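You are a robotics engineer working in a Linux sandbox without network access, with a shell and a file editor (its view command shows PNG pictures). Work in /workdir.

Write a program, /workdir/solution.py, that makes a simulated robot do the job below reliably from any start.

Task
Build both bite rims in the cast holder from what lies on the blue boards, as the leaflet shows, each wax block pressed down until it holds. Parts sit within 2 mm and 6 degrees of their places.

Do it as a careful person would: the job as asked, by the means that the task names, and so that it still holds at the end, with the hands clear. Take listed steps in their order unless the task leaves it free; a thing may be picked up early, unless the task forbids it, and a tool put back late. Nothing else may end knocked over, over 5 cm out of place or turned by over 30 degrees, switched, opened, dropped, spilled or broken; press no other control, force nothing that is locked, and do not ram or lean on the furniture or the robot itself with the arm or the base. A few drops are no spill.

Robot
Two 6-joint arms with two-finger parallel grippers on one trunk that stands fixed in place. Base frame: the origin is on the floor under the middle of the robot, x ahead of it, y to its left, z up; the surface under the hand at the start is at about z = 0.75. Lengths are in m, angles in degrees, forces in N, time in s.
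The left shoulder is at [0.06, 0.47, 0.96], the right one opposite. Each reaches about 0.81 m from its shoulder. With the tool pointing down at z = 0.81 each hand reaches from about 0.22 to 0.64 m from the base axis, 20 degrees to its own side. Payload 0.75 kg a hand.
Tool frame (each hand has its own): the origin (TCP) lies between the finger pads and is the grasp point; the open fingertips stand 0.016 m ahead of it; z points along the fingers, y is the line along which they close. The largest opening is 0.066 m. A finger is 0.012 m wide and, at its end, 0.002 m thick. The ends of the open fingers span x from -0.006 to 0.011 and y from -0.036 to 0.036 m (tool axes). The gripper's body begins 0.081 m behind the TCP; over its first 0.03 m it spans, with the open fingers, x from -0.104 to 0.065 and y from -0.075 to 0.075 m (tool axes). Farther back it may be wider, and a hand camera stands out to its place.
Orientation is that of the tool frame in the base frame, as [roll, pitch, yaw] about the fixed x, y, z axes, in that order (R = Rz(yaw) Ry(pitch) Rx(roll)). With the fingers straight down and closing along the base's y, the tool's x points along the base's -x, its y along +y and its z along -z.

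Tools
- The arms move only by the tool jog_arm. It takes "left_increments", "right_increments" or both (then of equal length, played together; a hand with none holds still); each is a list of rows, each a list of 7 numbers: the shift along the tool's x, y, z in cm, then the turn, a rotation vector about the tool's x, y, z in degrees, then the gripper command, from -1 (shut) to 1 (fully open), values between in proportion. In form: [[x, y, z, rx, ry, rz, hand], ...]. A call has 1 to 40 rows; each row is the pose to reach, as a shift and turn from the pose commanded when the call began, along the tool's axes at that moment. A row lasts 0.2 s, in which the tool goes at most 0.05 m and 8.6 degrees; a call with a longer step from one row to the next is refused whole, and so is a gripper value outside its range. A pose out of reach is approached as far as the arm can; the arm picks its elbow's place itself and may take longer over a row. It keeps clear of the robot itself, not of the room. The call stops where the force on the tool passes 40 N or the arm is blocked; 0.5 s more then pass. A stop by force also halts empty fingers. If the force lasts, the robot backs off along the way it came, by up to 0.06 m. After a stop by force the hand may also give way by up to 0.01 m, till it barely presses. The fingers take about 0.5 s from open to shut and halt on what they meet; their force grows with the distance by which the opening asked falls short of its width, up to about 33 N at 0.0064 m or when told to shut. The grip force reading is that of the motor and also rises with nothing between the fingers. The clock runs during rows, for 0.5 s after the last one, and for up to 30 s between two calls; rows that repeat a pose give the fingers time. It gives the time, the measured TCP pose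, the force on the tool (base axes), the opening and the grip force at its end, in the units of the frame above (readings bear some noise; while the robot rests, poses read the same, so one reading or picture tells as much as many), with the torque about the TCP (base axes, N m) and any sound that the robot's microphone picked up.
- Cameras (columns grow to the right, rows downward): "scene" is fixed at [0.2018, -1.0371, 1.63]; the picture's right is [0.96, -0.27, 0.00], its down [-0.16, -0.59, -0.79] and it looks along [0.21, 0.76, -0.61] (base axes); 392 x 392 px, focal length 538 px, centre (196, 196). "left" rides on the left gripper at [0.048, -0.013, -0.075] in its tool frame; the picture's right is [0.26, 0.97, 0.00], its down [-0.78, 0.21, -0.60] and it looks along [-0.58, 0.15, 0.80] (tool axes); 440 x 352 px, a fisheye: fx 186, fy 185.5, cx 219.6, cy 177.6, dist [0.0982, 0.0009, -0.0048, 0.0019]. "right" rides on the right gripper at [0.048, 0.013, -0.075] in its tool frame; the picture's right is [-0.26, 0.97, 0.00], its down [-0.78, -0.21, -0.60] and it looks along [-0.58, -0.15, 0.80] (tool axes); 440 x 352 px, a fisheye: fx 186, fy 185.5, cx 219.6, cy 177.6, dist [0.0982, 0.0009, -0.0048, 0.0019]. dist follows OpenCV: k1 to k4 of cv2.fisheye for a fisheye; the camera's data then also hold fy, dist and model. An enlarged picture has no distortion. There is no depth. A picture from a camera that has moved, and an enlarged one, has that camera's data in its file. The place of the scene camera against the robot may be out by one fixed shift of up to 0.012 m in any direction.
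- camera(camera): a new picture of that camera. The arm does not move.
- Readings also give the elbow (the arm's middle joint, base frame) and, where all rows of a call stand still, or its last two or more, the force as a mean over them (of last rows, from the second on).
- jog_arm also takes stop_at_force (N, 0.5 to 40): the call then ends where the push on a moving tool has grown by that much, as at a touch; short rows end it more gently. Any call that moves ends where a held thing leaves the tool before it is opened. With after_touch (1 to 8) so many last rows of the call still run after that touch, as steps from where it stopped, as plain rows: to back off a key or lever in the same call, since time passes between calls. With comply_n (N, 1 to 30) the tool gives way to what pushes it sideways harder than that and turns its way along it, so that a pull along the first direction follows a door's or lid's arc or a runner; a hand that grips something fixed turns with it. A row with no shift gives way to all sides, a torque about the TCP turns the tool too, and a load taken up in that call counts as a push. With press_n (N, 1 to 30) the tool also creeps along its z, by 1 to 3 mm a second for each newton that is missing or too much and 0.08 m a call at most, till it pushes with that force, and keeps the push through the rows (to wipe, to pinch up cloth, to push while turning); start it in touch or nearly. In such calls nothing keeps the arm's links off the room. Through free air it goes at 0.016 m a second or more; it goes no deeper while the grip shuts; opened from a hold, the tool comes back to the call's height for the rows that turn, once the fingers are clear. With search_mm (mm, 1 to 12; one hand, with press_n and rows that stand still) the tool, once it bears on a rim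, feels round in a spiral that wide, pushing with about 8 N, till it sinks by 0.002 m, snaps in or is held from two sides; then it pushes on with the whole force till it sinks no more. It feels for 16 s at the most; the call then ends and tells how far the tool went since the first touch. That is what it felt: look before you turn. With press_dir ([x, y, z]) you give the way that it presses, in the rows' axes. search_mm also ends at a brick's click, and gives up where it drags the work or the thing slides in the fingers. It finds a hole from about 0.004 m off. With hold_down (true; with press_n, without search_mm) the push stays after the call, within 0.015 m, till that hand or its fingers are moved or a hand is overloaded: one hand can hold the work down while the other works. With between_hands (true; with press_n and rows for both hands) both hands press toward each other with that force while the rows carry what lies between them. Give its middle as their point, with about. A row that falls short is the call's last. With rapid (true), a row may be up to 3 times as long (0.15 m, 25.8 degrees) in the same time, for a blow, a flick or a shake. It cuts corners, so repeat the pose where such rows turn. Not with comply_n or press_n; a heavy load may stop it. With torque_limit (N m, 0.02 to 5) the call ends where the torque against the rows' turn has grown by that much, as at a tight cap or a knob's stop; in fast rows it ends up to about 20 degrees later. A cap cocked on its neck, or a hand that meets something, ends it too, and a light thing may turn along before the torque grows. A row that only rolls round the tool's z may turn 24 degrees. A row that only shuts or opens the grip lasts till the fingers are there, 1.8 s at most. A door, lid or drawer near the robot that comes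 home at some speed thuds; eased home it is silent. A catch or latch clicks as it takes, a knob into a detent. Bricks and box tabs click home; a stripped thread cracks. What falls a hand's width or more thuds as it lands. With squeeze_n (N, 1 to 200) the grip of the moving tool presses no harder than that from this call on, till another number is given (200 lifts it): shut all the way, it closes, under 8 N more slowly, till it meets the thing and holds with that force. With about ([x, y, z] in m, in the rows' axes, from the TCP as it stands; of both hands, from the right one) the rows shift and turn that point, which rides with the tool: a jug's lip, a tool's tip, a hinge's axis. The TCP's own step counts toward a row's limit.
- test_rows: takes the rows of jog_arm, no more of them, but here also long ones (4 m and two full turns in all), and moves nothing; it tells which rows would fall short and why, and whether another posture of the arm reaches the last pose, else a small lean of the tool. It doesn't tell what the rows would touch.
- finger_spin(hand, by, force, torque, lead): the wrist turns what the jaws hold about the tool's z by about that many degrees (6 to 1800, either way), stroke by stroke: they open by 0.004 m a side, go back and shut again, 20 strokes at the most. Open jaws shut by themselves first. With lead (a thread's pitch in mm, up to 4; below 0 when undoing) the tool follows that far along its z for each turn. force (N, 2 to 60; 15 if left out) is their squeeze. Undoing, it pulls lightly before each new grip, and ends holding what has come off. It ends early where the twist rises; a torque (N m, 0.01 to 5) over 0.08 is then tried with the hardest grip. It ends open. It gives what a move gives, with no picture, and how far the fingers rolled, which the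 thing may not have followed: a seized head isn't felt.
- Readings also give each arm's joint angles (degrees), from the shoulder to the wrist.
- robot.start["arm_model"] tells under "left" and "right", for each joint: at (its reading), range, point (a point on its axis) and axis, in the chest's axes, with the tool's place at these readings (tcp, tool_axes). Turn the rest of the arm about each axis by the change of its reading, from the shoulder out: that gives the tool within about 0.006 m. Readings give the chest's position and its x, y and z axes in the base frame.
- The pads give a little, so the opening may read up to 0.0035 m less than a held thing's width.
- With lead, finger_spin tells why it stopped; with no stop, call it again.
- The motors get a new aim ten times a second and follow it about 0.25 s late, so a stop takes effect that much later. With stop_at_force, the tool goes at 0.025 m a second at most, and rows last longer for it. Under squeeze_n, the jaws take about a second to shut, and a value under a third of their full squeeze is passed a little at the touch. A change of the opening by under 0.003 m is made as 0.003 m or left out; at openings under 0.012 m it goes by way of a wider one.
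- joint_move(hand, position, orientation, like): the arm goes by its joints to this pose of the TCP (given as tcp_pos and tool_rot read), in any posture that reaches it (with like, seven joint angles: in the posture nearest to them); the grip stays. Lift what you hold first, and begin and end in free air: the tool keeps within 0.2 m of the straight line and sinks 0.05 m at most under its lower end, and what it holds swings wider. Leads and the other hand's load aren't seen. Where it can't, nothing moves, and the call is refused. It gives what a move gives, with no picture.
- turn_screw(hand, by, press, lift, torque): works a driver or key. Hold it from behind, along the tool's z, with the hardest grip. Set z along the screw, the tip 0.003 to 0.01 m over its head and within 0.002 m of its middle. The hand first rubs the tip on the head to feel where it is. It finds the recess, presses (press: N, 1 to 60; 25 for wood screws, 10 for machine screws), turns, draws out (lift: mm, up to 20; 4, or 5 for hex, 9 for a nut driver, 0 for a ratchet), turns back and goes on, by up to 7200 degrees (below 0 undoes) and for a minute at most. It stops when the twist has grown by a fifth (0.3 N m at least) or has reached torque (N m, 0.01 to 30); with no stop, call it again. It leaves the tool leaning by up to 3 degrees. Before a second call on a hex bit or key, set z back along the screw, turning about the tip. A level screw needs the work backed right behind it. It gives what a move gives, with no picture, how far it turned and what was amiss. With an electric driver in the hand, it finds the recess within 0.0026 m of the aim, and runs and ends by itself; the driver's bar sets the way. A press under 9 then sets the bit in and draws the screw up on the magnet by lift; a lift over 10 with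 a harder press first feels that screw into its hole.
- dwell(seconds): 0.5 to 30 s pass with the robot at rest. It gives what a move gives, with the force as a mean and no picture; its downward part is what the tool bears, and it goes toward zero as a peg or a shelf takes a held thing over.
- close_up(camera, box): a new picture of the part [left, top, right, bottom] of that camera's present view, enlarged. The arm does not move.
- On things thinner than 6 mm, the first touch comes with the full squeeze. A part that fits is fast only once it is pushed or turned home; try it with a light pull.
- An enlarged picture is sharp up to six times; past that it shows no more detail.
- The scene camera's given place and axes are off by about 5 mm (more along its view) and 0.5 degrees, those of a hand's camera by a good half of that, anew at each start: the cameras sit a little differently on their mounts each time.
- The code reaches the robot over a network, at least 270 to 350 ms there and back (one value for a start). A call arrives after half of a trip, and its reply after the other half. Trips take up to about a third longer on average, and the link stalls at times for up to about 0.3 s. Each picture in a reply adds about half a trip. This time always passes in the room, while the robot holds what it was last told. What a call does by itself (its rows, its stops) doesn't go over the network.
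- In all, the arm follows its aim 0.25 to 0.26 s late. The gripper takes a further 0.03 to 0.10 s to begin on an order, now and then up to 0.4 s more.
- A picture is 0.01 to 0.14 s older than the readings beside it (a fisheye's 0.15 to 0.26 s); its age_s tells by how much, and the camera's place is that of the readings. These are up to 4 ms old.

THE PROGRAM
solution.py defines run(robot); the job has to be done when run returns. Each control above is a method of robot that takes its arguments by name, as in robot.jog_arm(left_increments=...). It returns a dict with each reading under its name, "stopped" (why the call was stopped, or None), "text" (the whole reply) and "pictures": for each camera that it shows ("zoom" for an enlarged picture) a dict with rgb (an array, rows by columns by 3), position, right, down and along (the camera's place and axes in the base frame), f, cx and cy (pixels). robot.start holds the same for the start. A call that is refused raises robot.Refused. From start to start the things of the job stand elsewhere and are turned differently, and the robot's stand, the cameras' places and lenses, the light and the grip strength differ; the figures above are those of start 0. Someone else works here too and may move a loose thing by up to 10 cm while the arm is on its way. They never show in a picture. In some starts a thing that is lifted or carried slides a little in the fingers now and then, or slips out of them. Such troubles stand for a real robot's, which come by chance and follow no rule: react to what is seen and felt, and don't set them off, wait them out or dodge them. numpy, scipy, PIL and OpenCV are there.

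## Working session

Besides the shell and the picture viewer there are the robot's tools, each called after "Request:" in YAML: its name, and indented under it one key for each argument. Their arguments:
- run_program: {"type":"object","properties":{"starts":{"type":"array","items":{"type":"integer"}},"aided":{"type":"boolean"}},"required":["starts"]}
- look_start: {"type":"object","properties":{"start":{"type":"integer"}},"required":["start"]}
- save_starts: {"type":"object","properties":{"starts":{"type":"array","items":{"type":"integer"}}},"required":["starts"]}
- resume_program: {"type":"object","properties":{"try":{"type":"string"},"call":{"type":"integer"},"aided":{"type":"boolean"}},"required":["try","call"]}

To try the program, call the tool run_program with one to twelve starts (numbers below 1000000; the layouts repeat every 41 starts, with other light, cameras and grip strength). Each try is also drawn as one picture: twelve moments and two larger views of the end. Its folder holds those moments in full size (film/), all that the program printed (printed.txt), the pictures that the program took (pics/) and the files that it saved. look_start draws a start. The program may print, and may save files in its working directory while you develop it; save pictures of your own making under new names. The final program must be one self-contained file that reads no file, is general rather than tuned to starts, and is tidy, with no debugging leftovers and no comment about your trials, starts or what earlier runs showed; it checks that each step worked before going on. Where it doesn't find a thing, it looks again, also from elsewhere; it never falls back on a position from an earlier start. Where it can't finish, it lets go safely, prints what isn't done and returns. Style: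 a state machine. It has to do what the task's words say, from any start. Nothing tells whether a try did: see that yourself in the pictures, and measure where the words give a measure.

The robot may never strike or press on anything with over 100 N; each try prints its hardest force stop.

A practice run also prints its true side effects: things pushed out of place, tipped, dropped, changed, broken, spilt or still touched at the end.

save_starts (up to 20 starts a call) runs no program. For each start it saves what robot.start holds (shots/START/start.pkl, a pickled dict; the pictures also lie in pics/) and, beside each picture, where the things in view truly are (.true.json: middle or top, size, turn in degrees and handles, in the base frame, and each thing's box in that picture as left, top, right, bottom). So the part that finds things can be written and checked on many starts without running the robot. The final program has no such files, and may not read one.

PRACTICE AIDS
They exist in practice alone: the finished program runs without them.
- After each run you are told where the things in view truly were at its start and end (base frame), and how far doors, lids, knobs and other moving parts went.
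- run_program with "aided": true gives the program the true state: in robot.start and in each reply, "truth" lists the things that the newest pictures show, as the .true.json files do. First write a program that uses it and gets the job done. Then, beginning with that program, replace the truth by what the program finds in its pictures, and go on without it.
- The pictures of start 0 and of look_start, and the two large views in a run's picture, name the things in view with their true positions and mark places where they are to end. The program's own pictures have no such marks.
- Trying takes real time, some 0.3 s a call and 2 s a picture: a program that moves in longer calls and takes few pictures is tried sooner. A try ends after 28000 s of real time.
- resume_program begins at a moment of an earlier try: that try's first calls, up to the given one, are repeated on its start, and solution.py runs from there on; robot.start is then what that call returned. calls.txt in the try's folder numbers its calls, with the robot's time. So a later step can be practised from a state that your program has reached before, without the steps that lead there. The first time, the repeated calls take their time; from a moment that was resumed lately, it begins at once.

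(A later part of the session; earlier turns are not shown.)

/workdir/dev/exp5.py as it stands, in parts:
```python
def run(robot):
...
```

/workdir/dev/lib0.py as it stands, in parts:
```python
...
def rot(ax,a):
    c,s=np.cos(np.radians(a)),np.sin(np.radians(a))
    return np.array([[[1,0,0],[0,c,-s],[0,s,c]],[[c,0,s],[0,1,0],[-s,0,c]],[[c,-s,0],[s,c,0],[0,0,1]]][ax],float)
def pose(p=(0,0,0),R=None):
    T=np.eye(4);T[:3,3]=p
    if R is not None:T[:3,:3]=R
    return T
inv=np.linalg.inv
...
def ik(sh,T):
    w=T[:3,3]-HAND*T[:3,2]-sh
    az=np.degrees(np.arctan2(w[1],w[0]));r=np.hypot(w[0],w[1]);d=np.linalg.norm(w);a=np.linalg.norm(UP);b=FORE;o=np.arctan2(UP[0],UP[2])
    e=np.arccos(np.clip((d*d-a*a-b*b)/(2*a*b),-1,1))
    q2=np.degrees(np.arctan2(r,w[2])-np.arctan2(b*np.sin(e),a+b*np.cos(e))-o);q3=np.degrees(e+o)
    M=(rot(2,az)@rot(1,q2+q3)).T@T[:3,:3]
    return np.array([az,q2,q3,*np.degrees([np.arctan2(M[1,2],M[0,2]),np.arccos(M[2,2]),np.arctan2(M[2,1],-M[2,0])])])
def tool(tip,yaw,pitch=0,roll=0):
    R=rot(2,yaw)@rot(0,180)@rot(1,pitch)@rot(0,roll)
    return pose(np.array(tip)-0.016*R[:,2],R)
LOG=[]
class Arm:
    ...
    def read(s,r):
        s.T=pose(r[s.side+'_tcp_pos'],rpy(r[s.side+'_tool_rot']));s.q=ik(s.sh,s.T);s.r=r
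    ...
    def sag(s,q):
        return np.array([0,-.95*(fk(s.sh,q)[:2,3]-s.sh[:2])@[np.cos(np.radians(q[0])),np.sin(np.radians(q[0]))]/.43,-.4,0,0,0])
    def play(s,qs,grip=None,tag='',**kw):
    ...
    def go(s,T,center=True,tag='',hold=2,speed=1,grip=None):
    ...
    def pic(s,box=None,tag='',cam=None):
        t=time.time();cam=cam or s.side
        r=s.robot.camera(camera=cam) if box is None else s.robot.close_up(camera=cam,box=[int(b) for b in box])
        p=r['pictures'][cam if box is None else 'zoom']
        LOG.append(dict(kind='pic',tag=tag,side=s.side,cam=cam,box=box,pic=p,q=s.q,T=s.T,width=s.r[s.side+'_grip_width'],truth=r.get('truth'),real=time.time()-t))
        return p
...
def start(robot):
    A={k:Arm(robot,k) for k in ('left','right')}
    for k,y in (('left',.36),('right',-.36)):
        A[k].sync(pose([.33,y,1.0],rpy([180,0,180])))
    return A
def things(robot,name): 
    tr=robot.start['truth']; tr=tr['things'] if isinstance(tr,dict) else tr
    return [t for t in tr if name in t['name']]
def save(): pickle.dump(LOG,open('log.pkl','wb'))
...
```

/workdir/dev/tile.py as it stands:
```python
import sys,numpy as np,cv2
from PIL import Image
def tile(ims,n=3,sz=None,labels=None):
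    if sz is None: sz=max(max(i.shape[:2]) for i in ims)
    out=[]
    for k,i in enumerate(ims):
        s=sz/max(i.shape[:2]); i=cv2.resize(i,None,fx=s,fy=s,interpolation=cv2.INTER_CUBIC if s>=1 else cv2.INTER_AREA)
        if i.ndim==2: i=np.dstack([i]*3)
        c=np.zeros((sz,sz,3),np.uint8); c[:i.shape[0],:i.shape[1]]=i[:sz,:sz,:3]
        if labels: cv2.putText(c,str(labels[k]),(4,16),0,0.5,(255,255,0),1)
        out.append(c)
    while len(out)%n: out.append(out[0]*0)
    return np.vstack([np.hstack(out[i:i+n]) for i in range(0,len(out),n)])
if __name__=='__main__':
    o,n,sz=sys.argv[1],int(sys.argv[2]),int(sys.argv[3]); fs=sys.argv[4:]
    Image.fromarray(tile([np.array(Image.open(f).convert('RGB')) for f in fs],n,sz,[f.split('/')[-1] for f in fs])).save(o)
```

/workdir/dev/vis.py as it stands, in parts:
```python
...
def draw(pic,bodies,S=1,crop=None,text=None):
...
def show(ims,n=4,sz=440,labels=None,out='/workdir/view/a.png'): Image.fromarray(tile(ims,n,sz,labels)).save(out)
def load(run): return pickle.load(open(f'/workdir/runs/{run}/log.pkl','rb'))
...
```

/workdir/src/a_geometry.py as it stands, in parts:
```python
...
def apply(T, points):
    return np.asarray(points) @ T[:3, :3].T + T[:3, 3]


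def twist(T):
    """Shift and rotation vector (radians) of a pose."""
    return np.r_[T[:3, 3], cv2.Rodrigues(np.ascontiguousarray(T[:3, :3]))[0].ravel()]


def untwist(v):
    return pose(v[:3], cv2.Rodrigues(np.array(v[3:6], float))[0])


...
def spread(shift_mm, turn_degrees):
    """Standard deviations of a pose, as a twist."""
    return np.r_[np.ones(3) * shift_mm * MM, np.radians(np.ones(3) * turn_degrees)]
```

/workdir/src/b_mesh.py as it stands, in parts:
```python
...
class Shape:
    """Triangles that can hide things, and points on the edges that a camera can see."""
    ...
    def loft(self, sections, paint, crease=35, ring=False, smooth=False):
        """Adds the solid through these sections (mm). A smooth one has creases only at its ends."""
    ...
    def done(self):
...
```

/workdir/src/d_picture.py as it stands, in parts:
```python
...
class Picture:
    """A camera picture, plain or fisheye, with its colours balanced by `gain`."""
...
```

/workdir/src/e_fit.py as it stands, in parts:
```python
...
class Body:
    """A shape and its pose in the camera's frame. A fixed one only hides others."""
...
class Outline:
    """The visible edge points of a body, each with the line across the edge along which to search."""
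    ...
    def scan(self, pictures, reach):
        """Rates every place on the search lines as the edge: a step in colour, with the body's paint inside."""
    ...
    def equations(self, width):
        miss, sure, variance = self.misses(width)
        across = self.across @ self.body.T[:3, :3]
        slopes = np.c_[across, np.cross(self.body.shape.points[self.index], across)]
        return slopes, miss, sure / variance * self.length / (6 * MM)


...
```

View /workdir/view/a.png

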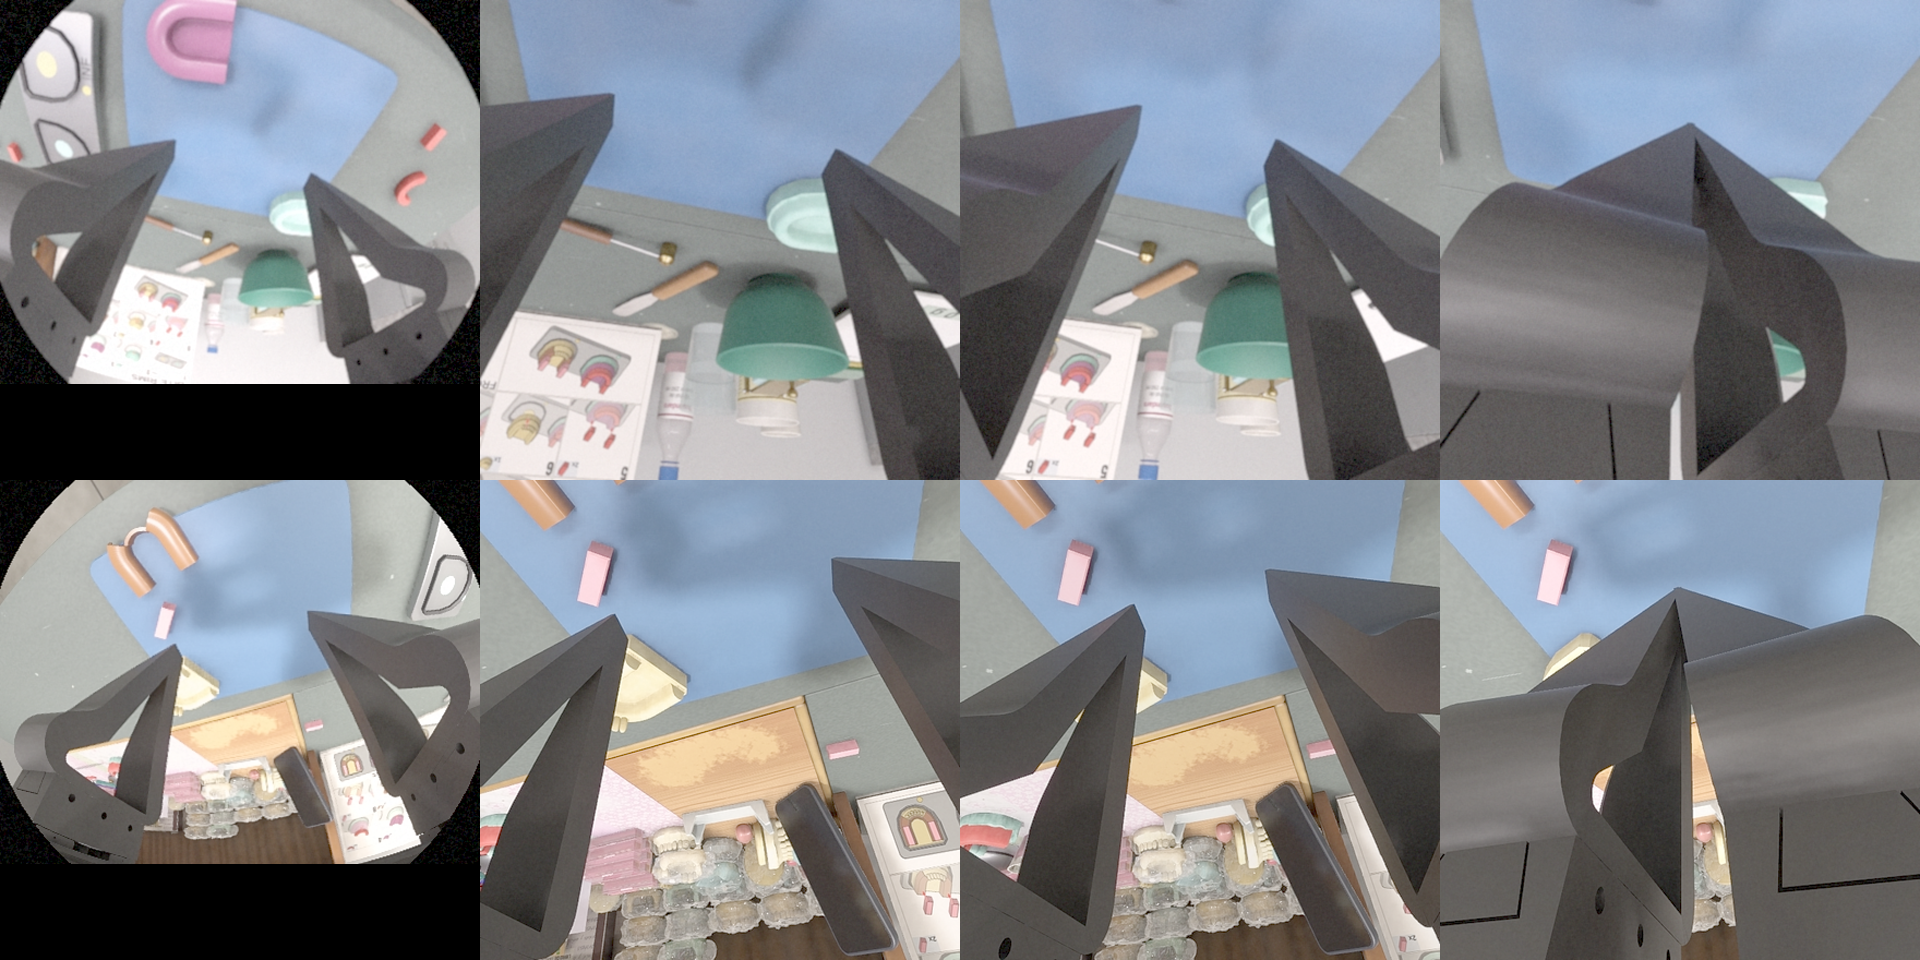

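View /workdir/view/b.png

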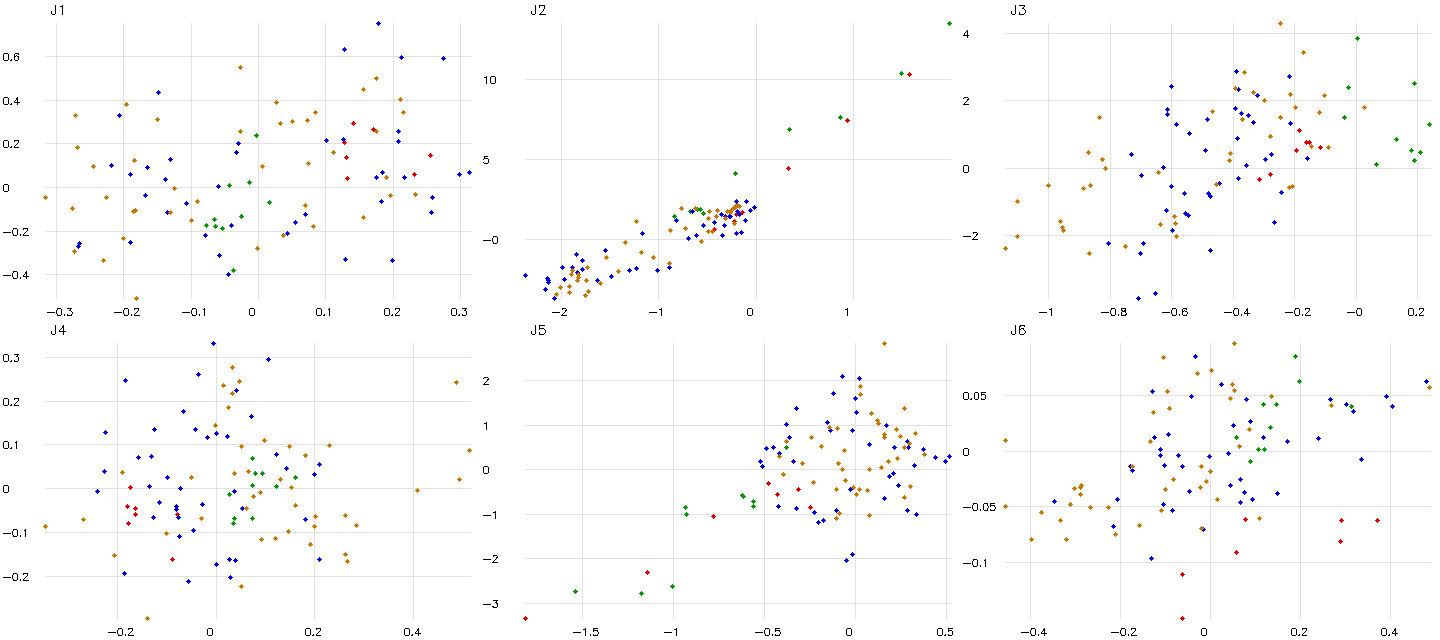

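```bash
cd /workdir/dev && python - <<'E'
from vis import *
L=[l for l in load('009_start0') if l['kind']=='pic' and l['tag']=='finger']
ims=[]
for i in (0,4,6,10):
    im=cv2.resize((255*(L[i]['pic']['rgb']/255)**.45).astype('u1'),None,fx=2,fy=2,interpolation=cv2.INTER_CUBIC);ims.append(im)
Image.fromarray(np.vstack([np.hstack(ims[:2]),np.hstack(ims[2:])])).save('/workdir/view/a.png')
print([l['width'] for l in L])
E
```

```text
[0.066, 0.066, 0.0531, 0.0531, 0.0399, 0.0399, 0.0261, 0.0261, 0.0159, 0.0159, 0.0099, 0.0099, 0.0, 0.0]
```

View /workdir/view/a.png

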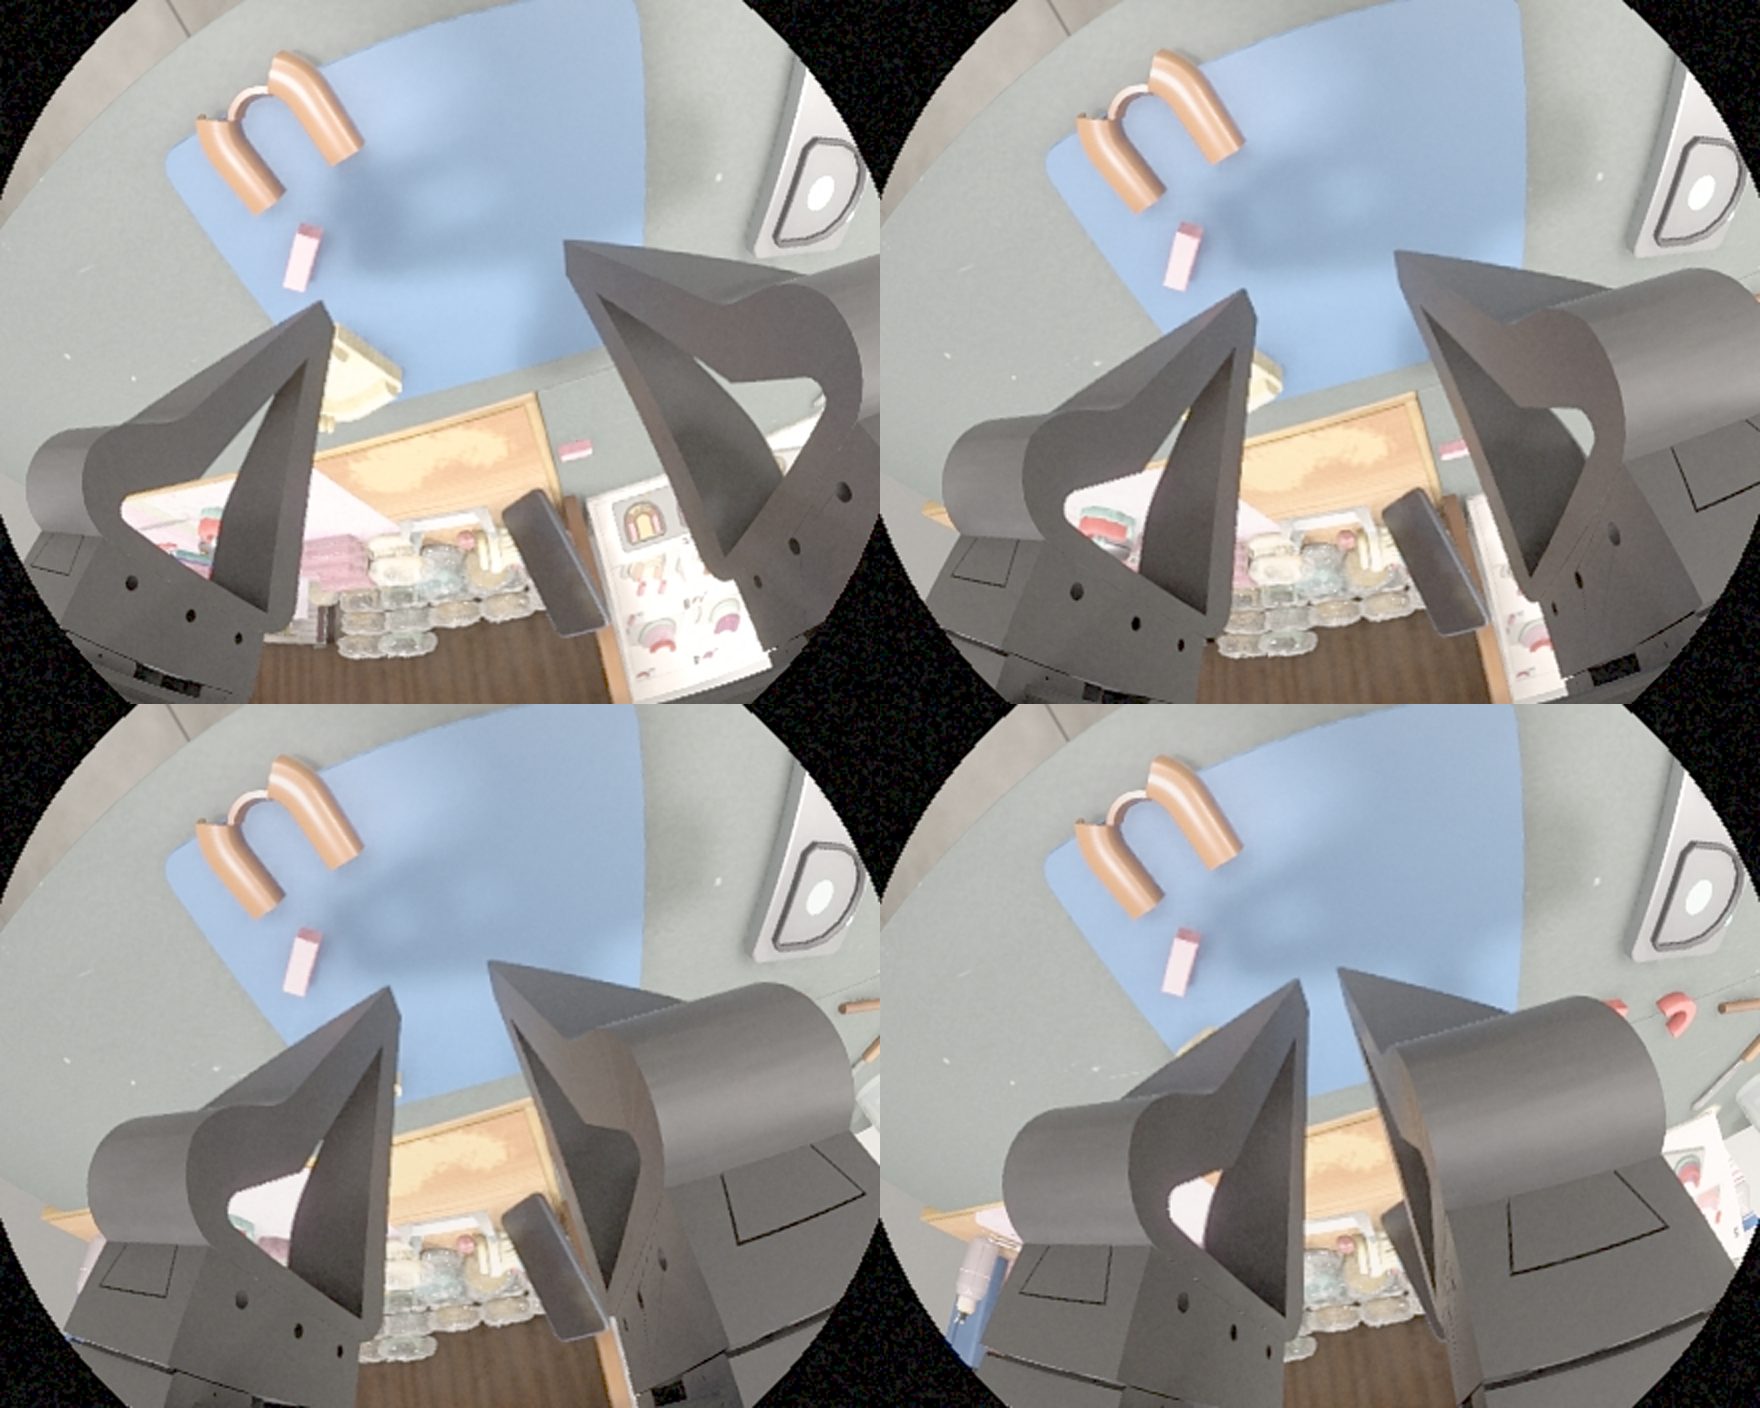

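```bash
cd /workdir/dev && python - <<'E'
from vis import *
L=[l for l in load('009_start0') if l['kind']=='pic' and l['tag']=='finger']
l=L[0];pic=Picture(l['pic']);M=inv(l['T'])@pic.T;print(M)
def ray(uv):
    m=(np.array(uv)/2-.25-pic.centre)/pic.focal;r=np.linalg.norm(m);t=r
    for _ in range(20): t=r/np.polyval([*pic.dist[::-1],1],t*t)
    return M[:3,:3]@np.r_[m/r*np.sin(t),np.cos(t)]
W=[66,40,26,10]
def tri(name,uvs,sg):
    A=np.zeros((3,3));b=np.zeros(3)
    for w,uv in zip(W,uvs):
        d=ray(uv);o=M[:3,3]-[0,sg*w/2*MM,0];P=np.eye(3)-np.outer(d,d);A+=P;b+=P@o
    d=ray(uvs[0]);o=M[:3,3];p=o+d*(sg*.033-o[1])/d[1]
    print(name,np.linalg.solve(A,b)/MM,'plane',p/MM)
tri('tip+',[(322,300),(365,288),(389,282),(418,274)],-1);tri('tip-',[(333,323),(376,318),(401,314),(428,308)],-1)
tri('neck',[(185,418),(243,404),(273,400),(335,388)],-1);tri('btop',[(120,425),(170,412),(215,404),(275,391)],-1)
tri('bx',[(83,480),(143,475),(186,465),(248,455)],-1);tri('base-',[(293,620),(350,630),(380,630),(425,632)],-1)
tri('bout',[(60,430),(100,422),(130,412),(175,402)],-1);tri('bend',[(108,538),(165,540),(212,540),(272,540)],-1)
tri('bout2',[(27,480),(62,472),(88,476),(122,470)],-1)
tri('Rtip+',[(565,240),(515,251),(489,257),(458,264)],1);tri('Rtip-',[(566,273),(519,280),(492,284),(462,290)],1)
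tri('Rneck',[(722,303),(626,323),(560,332)],1);tri('Rbase-',[(715,572),(645,597),(597,610),(560,630)],1)
tri('hole',[(307,360),(355,345),(383,342),(415,335)],-1)
E
```

```text
[[-0.26 -0.78 -0.58  0.05]
 [ 0.97 -0.21 -0.15  0.01]
 [ 0.   -0.6   0.8  -0.07]
 [ 0.    0.    0.    1.  ]]
tip+ [10.67  3.14 15.09] plane [  7.9  -33.    21.51]
tip- [ 1.98  3.49 13.36] plane [ -0.46 -33.    21.42]
neck [ 20.57  -3.6  -38.3 ] plane [ 22.16 -33.   -40.57]
btop [ 28.37  -4.71 -47.12] plane [ 29.74 -33.   -49.27]
bx [ 28.34  -3.63 -56.34] plane [ 29.52 -33.   -57.9 ]
base- [-22.85  -2.87 -57.33] plane [-18.68 -33.   -57.08]
bout [ 30.86 -16.5  -48.87] plane [ 35.27 -33.   -55.45]
bend [ 20.45  -5.14 -59.97] plane [ 22.95 -33.   -61.5 ]
bout2 [ 28.14 -23.35 -55.68] plane [ 34.74 -33.   -62.13]
Rtip+ [11.06  3.99 14.59] plane [17.61 33.   -0.87]
Rtip- [ 3.11  3.36 14.  ] plane [ 8.9  33.    1.01]
Rneck [ 23.56   8.35 -41.36] plane [ 30.85  33.   -51.41]
Rbase- [-18.57  10.01 -59.11] plane [  4.41  33.   -63.55]
hole [ 4.76  1.72 -4.14] plane [  2.97 -33.    -1.77]
```

```bash
cd /workdir/dev && cat >> models_p.py <<'E'
def m_fingers(p,w):
    s=Shape()
    for g in(1,-1):
        sec=lambda z,a,b,ya,yb:[(a,g*w/2,z),(b,g*w/2,z),(b,g*(w/2+yb),z),(a,g*(w/2+ya),z)]
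        s.loft([sec(p['z0'],p['a0'],p['b0'],p['t'],p['t']),sec(p['z1'],p['a1'],p['b1'],p['ya'],p['yb'])],'black',crease=200)
        c=[(p['cx']+p['r']*np.sin(a),p['cz']+p['r']*np.cos(a)) for a in np.radians(np.arange(0,360,30))]
        s.loft([[(x,g*(w/2+y),z) for x,z in c] for y in(0,p['cy'])],'black',crease=200)
    return s.done()
P_fingers=dict(z0=16,a0=1,b0=10,t=1,z1=-58,a1=-20,b1=26,ya=22,yb=22,cx=21,cz=-52,r=8,cy=22)
E
cat > fitfingers.py <<'E'
from vis import *
MOUNT={('006_start8','left'):[-.06,-1.46,-1.95,-.11,.11,.07],('006_start8','right'):[-.51,3.47,-1.11,.02,.23,.16],('006_start16','left'):[2.07,-.47,-2.94,.15,.22,.1],('006_start16','right'):[1.98,.51,1.04,0,.06,.02]}
G={}
for run in('009_start0','009_start13','006_start8','006_start16'):
    for l in load(run):
        if l['kind']=='pic' and l['tag'] in('finger','holder'):
            key=(run,l['side']);pic=Picture(l['pic']);M=inv(l['T'])@pic.T
            if run[:3]=='006' and l['box'] is not None: continue
            if key in MOUNT: M=M@untwist(np.array(MOUNT[key])*spread(1,1))
            G.setdefault(key,dict(T=inv(M),T0=inv(M),V=[],sg=spread(.5,.2) if key in MOUNT else spread(3,.3)))['V'].append((pic,l.get('width',.066)/MM))
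P=dict(P_fingers);keys=[k for k in P if k not in('z1',)]
for it,w in enumerate([3,3,2,2,1.5,1,1,.7,.5,.5,.4]):
    n=len(keys);H=np.zeros((n+6*len(G),)*2);g=np.zeros(len(H));H[:n,:n]=np.eye(n)/3**2;g[:n]=[(P_fingers[k]-P[k])/9 for k in keys];cache={}
    for gi,(key,d) in enumerate(G.items()):
        sl=np.r_[:n,n+6*gi:n+6*gi+6];s6=sl[n:]
        H[s6,s6]+=d['sg']**-2;g[s6]-=twist(inv(d['T0'])@d['T'])/d['sg']**2
        for pic,wd in d['V']:
            wd=round(wd)
            if wd not in cache:
                sh=m_fingers(P,wd);cache[wd]=sh,np.array([(m_fingers({**P,k:P[k]+1e-3},wd).ends-sh.ends)/1e-3 for k in keys])
            sh,D=cache[wd];b=Body(sh,d['T']);o=Outline(b,apply(b.T,sh.triangles),[pic]);o.scan([pic],2.5*w*MM)
            J,miss,wt=o.equations(w*MM);e=sh.edge[o.index];s=sh.share[o.index][None,:,None]
            wt=wt*(sh.points[o.index][:,2]>-.054)*.3
            Jp=((D[:,e,0]*(1-s)+D[:,e,1]*s)*J[None,:,:3]).sum(2).T;A=np.c_[Jp,J]
            H[np.ix_(sl,sl)]+=A.T*wt@A;g[sl]+=A.T@(wt*miss)
    x=np.linalg.solve(H,g)
    for k,v in zip(keys,x): P[k]+=v
    for gi,d in enumerate(G.values()): d['T']=d['T']@untwist(x[n+6*gi:n+6*gi+6])
print({k:round(float(v),1) for k,v in P.items()})
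ims=[]
for key,d in G.items():
    print(key,twist(inv(d['T0'])@d['T'])/spread(1,1))
    for i in((0,3,7,10) if key[0][:3]=='009' else (1,)): pic,wd=d['V'][i];ims.append(draw(pic,[Body(m_fingers(P,wd),d['T'])],2))
show(ims,4,480)
E
python fitfingers.py
```

```text
{'z0': 15.9, 'a0': -1.2, 'b0': 8.3, 't': 1.2, 'z1': -58.0, 'a1': -13.7, 'b1': 24.3, 'ya': 22.0, 'yb': 29.5, 'cx': 23.1, 'cz': -49.0, 'r': 4.7, 'cy': 24.2}
('009_start0', 'right') [ 3.23  3.83 -2.43  0.57 -0.15 -0.01]
('009_start13', 'left') [ 1.38  0.07 -7.21 -0.47 -0.65  0.04]
('006_start8', 'left') [-0.36 -1.98  0.89 -1.09 -0.08 -0.8 ]
('006_start8', 'right') [-0.48  0.45 -0.57  1.02  0.2   0.57]
('006_start16', 'left') [ 0.95 -0.93  0.14 -0.82 -0.05 -0.58]
('006_start16', 'right') [-0.16  0.23 -0.07  1.23  0.24  0.77]
```

View /workdir/view/a.png

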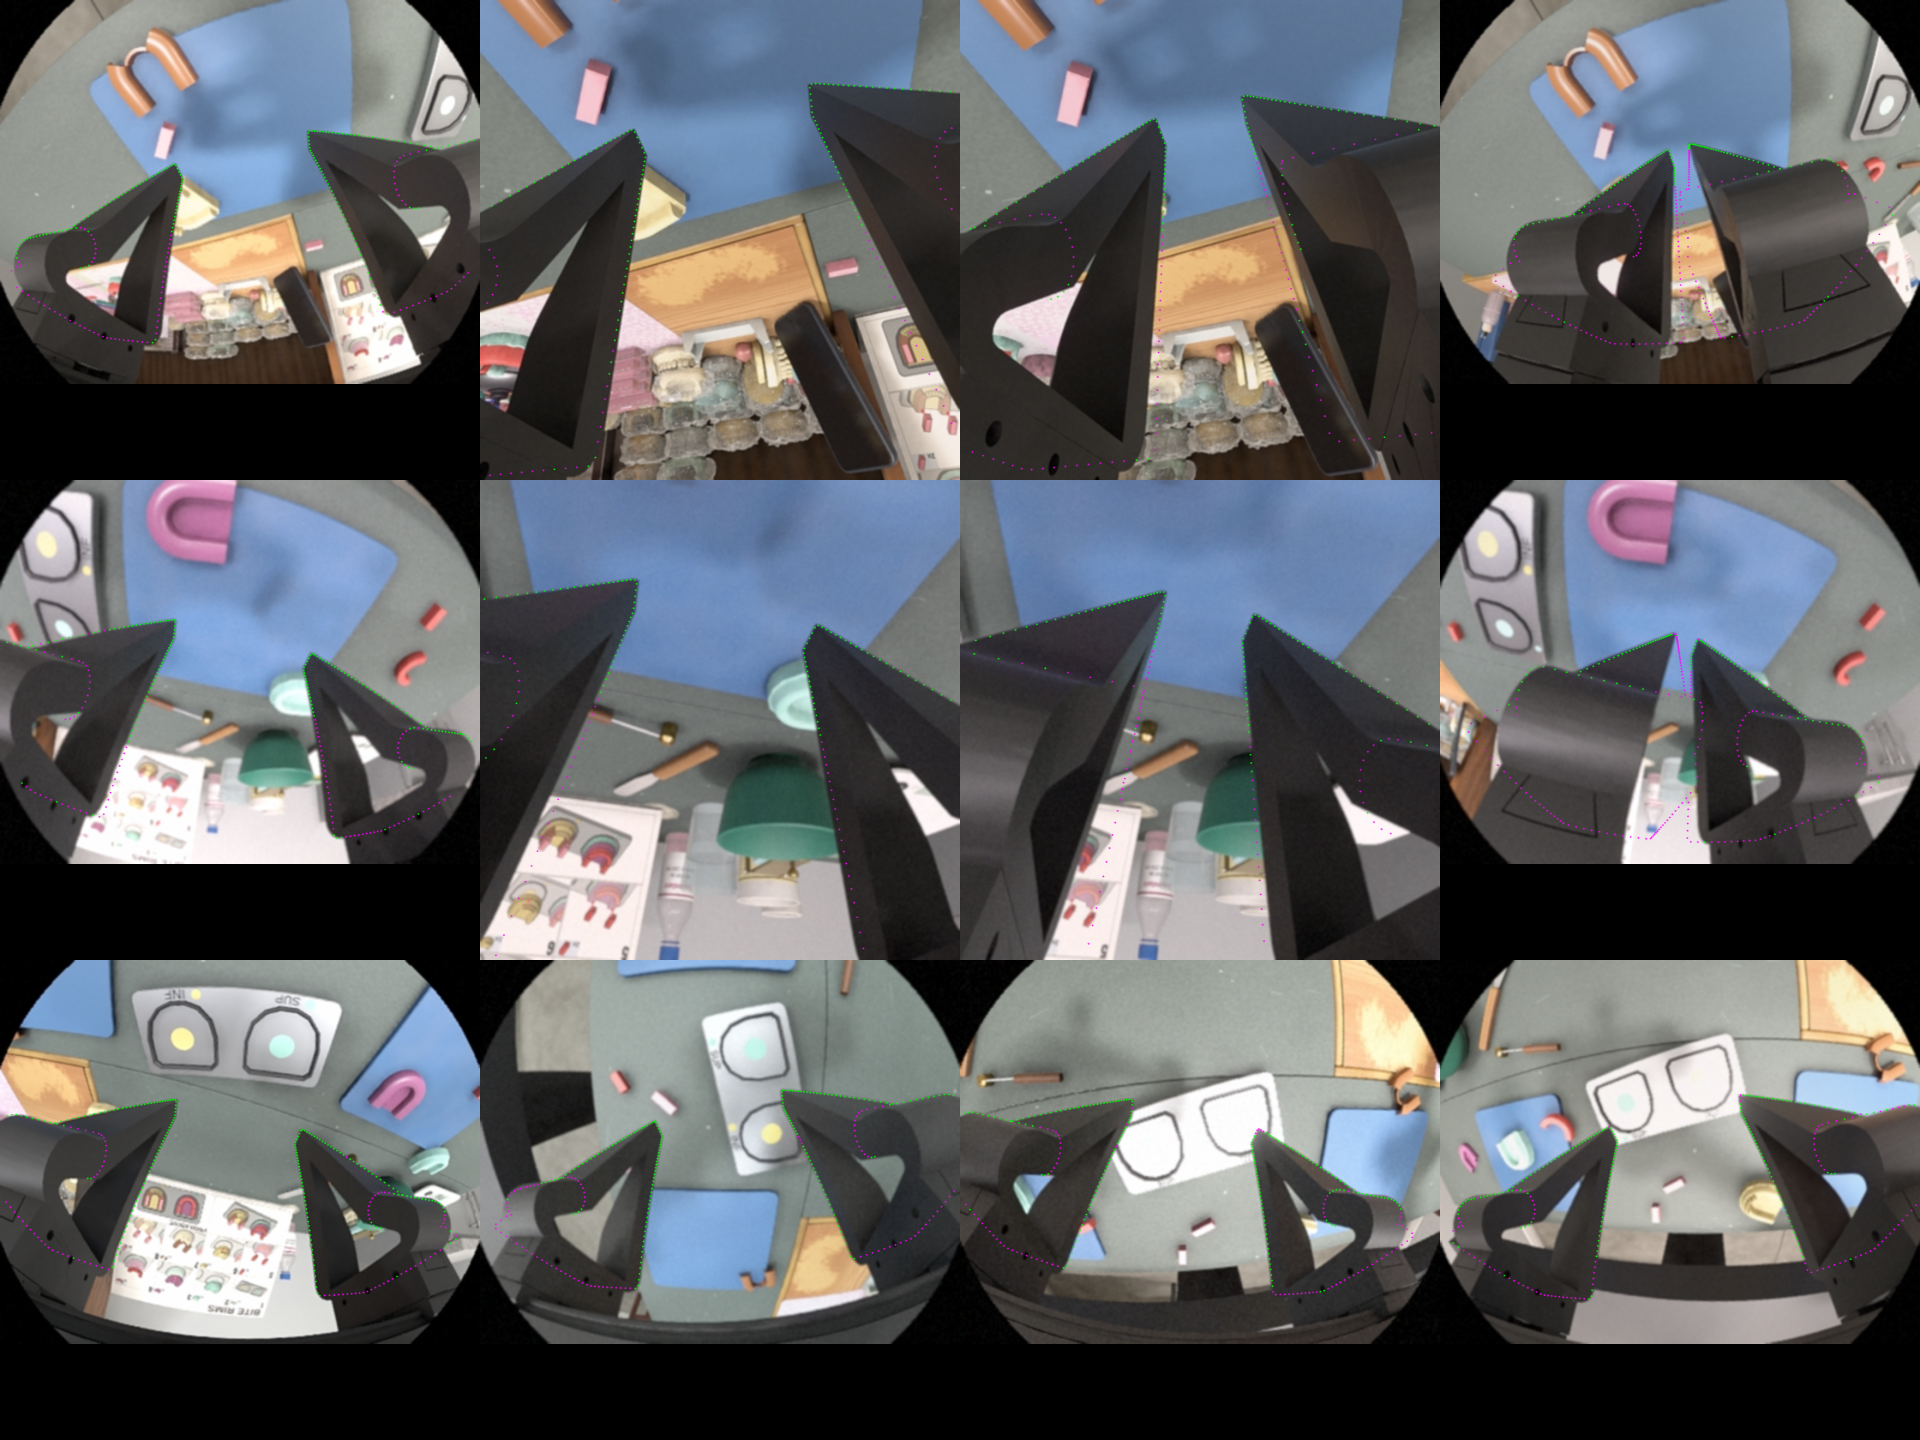

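```bash
cd /workdir/dev && python - <<'E'
s=open('models_p.py').read()
s=s.replace("sec=lambda z,a,b,ya,yb:[(a,g*w/2,z),(b,g*w/2,z),","sec=lambda z,a,b,ya,yb,i:[(a,g*(w/2+i),z),(b,g*(w/2+i),z),")
s=s.replace("p['t'],p['t']),sec(p['z1'],p['a1'],p['b1'],p['ya'],p['yb'])]","p['t'],p['t'],p['i0']),sec(p['z1'],p['a1'],p['b1'],p['ya'],p['yb'],p['i1'])]").replace("for y in(0,p['cy'])","for y in(p['i1'],p['cy'])")
s=s.replace("P_fingers=dict(z0=16,a0=1,b0=10,t=1,z1=-58,a1=-20,b1=26,ya=22,yb=22,cx=21,cz=-52,r=8,cy=22)","P_fingers=dict(z0=16,a0=1,b0=10,t=1,z1=-58,a1=-20,b1=24,ya=22,yb=28,cx=21,cz=-53,r=7,cy=25,i0=0,i1=5)")
open('models_p.py','w').write(s)
E
python fitfingers.py
```

```text
{'z0': 16.3, 'a0': -1.5, 'b0': 8.2, 't': 1.5, 'z1': -58.0, 'a1': -27.7, 'b1': 23.7, 'ya': 22.0, 'yb': 32.1, 'cx': 22.3, 'cz': -49.5, 'r': 5.6, 'cy': 25.1, 'i0': 0.2, 'i1': 7.3}
('009_start0', 'right') [ 2.62  3.42 -1.29  0.19  0.04 -0.15]
('009_start13', 'left') [ 0.72  0.5  -6.16 -0.25 -0.38 -0.03]
('006_start8', 'left') [-0.5  -0.96  1.05  0.1  -0.07 -0.03]
('006_start8', 'right') [-0.52 -0.46 -0.66 -0.07  0.08  0.02]
('006_start16', 'left') [ 0.78 -0.04  0.37  0.18 -0.02  0.03]
('006_start16', 'right') [-0.15 -0.9  -0.25 -0.1   0.14 -0.  ]
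```

View /workdir/view/a.png

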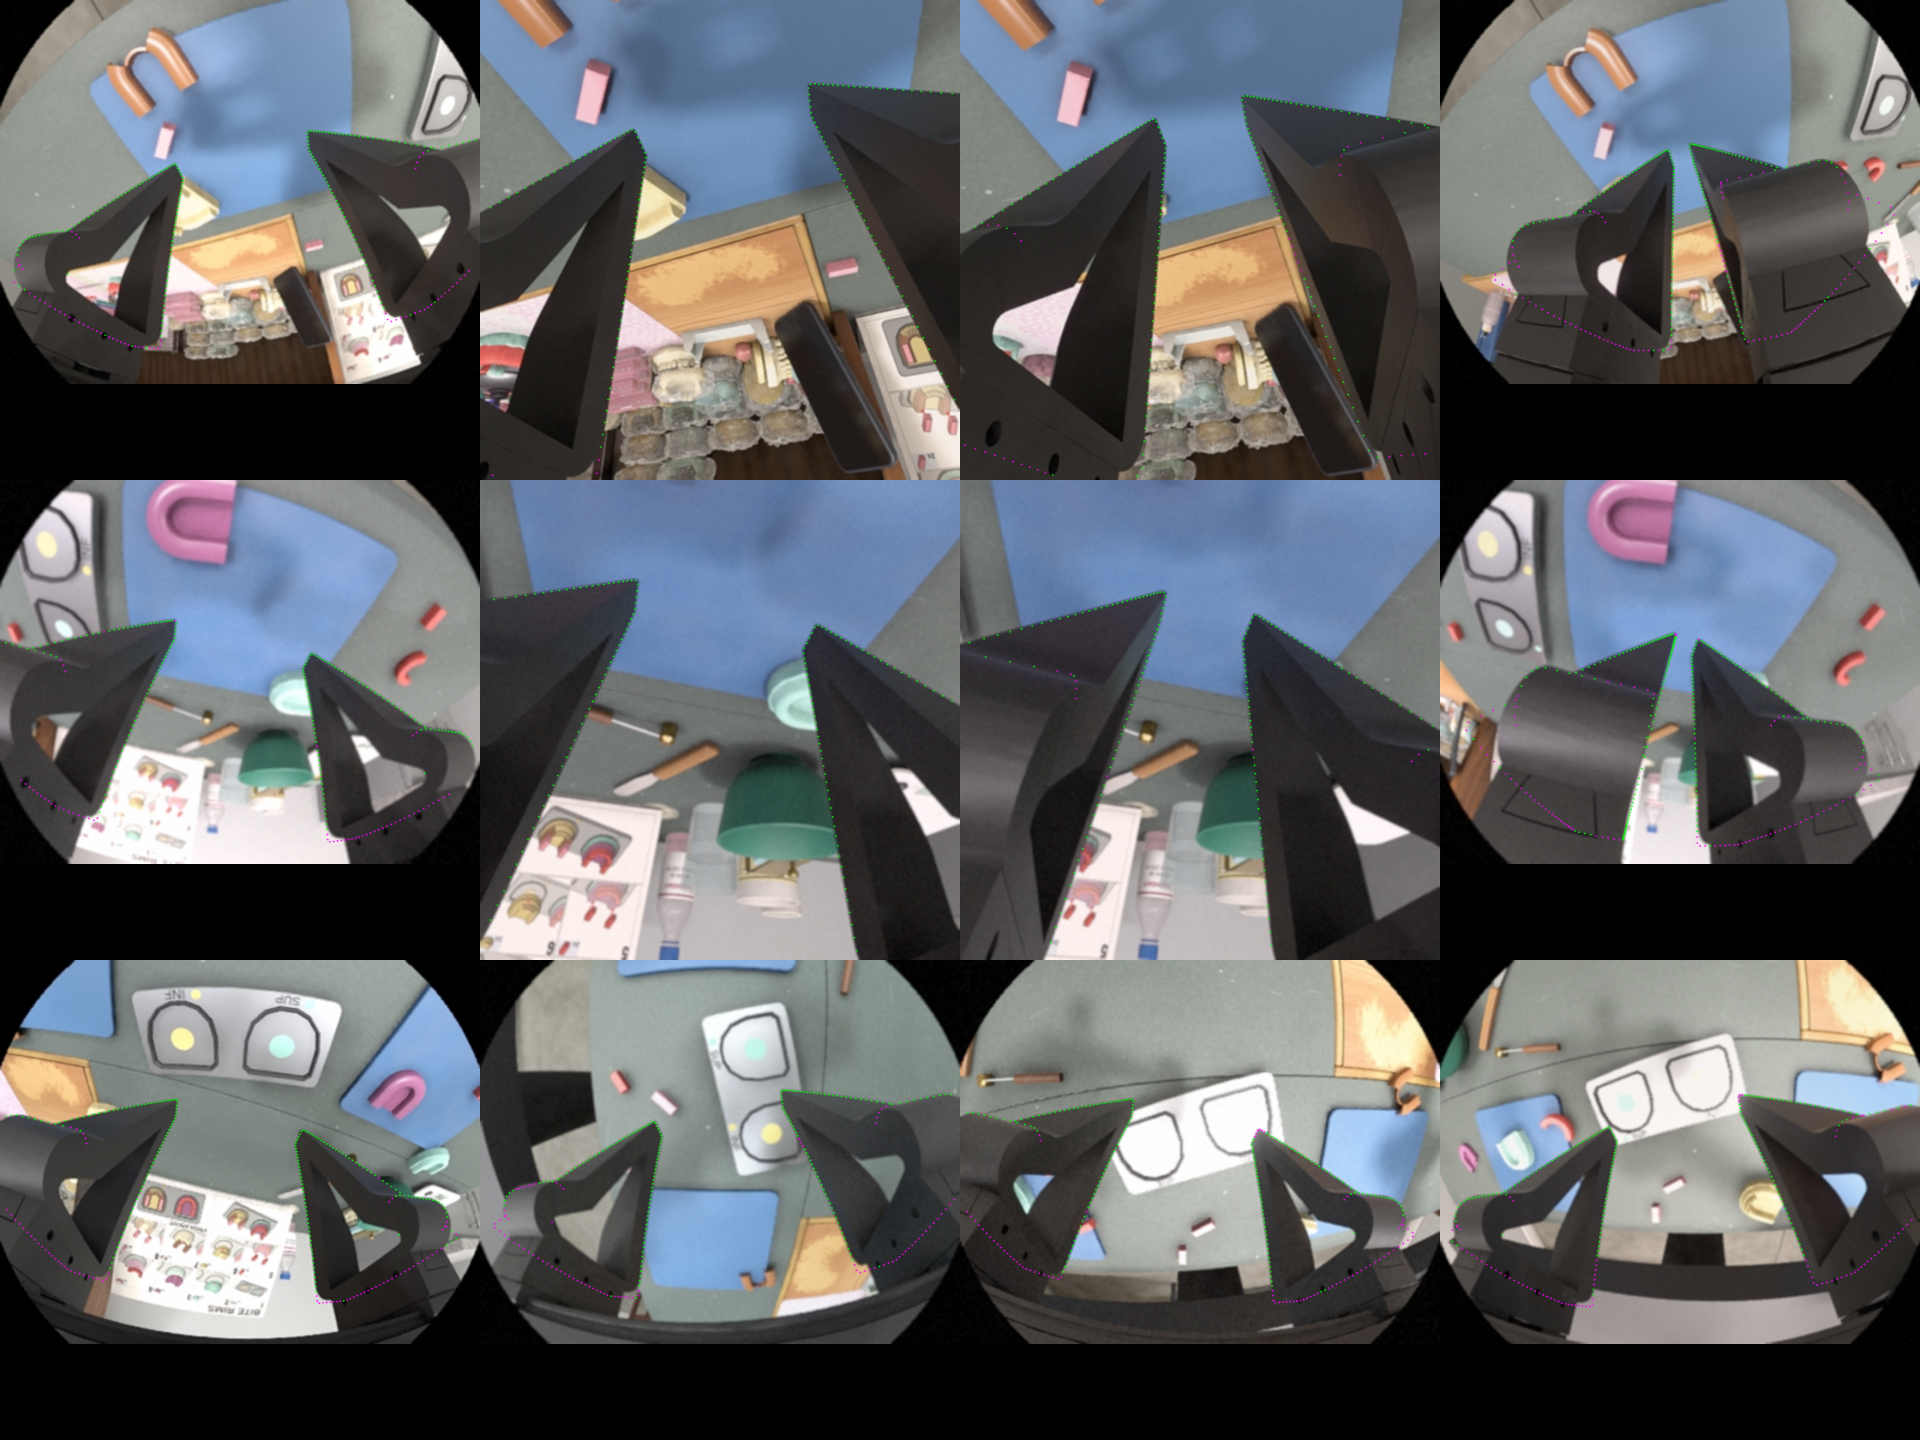

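```bash
cd /workdir && cat > dev/exp6.py <<'E'
def run(robot):
  try:
    A=start(robot);h=things(robot,'holder')[0];H=pose([*h['centre'][:2],.75],rot(2,h['yaw']))
    side='left';a=A[side]
    u=H[:3,1]*(-1 if H[0,1]>0 else 1)
    S=H[:3,3]-u*.06+[0,0,.006];u=-u
    S=H[:3,3]+H[:3,1]*.06+[0,0,.007];u=H[:3,1]
    a.go(tool(S+[0,0,.15],180),grip=-1);a.go(tool(S+[0,0,.03],180));a.go(tool(S,180));a.go(tool(S,180))
    for d in range(10,45,6):
        q=ik(a.sh,tool(S-u*d*.001,180));r=a.play([q+a.sag(q)]*3,tag='push');a.pic(tag='push')
        print(d,((a.T[:3,3]+.016*a.T[:3,2]-S)@np.c_[-u,[0,0,1]]*1e3).round(1),r[side+'_mean force'],[(t['centre'],t['yaw']) for t in LOG[-1]['truth'] if 'holder' in t['name']])
        if r['stopped']: a.cmd=a.T;break
        if np.linalg.norm(r[side+'_mean force'])>20: break
    a.go(tool(S,180));a.go(tool(S+[0,0,.1],180))
    for side,t in [('left' if t['centre'][1]>0 else 'right',t) for t in things(robot,'pink') if t['tilt']>60]: print(t)
  finally: save()
E
cat dev/lib0.py dev/exp6.py > solution.py
```

```text
(no output)
```

Request:
run_program:
  starts: [13]
  aided: true

```text
start 13: the program ran to its end; ended at 25 s after 16 calls; force stops 0; side effects: none; picture: runs/010_start13/film.png
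truly, at the start (base frame, m): twin cast holder middle [0.37, 0.173, 0.758], turned 174.0 degrees; mint upper jaw cast middle [0.435, 0.427, 0.769], turned 6.0 degrees; upper baseplate middle [0.297, 0.293, 0.763], turned 5.0 degrees; yellow lower jaw cast middle [0.467, -0.05, 0.773], turned -168.0 degrees; lower baseplate middle [0.397, -0.224, 0.761], turned -21.0 degrees; curved wax block middle [0.368, 0.546, 0.756], turned 19.0 degrees; straight red wax block middle [0.301, 0.518, 0.756], turned 88.0 degrees; straight red wax block middle [0.442, 0.063, 0.756], turned -97.0 degrees; straight pink wax block middle [0.425, 0.016, 0.756], turned 102.0 degrees; straight pink wax block middle [0.259, -0.162, 0.756], turned -58.0 degrees; left bite rim board middle [0.367, 0.345, 0.754], turned -90.0 degrees; right bite rim board middle [0.369, -0.117, 0.754], turned -88.0 degrees; brass flame snuffer middle [0.527, 0.292, 0.756], turned -100.0 degrees; green mixing bowl middle [0.58, 0.46, 0.788], turned -90.0 degrees; plaster mixing spatula middle [0.633, 0.341, 0.755], turned -28.0 degrees; kitchen scale tare button middle [0.544, 0.575, 0.769], slid to -0.0 (shut 0.0, open 0.002)
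truly, at the end (base frame, m): twin cast holder middle [0.37, 0.174, 0.758], turned 174.0 degrees; mint upper jaw cast middle [0.435, 0.427, 0.769], turned 6.0 degrees; upper baseplate middle [0.297, 0.293, 0.763], turned 5.0 degrees; yellow lower jaw cast middle [0.467, -0.05, 0.773], turned -168.0 degrees; lower baseplate middle [0.397, -0.224, 0.761], turned -21.0 degrees; curved wax block middle [0.368, 0.546, 0.756], turned 19.0 degrees; straight red wax block middle [0.301, 0.518, 0.756], turned 88.0 degrees; straight red wax block middle [0.442, 0.063, 0.756], turned -97.0 degrees; straight pink wax block middle [0.425, 0.016, 0.756], turned 102.0 degrees; straight pink wax block middle [0.259, -0.162, 0.756], turned -58.0 degrees; right bite rim board middle [0.369, -0.117, 0.754], turned -88.0 degrees; left bite rim board middle [0.367, 0.345, 0.754], turned -90.0 degrees; brass flame snuffer middle [0.527, 0.292, 0.756], turned -100.0 degrees; mint cast with wax rim middle [0.583, -0.438, 0.766], turned -88.0 degrees; plaster mixing spatula middle [0.633, 0.341, 0.755], turned -28.0 degrees; beige note middle [0.693, -0.347, 1.012], turned -90.0 degrees
truly, parts that move: kitchen scale tare button slides from 0 (shut) to 2 (open) mm: -0 at the start, -0 to -0 on the way, -0 at the end
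10 [11.8 -6.3] [9.37, -11.12, -5.69] [([0.37, 0.173, 0.758], 174.0)]
16 [16.8 -5.3] [10.5, -11.89, -6.46] [([0.37, 0.173, 0.758], 174.0)]
22 [18.3 -4.7] [10.25, -13.62, -7.05] [([0.37, 0.173, 0.758], 174.0)]
28 [19.6 -4. ] [10.61, -16.21, -7.07] [([0.37, 0.174, 0.758], 174.0)]
```

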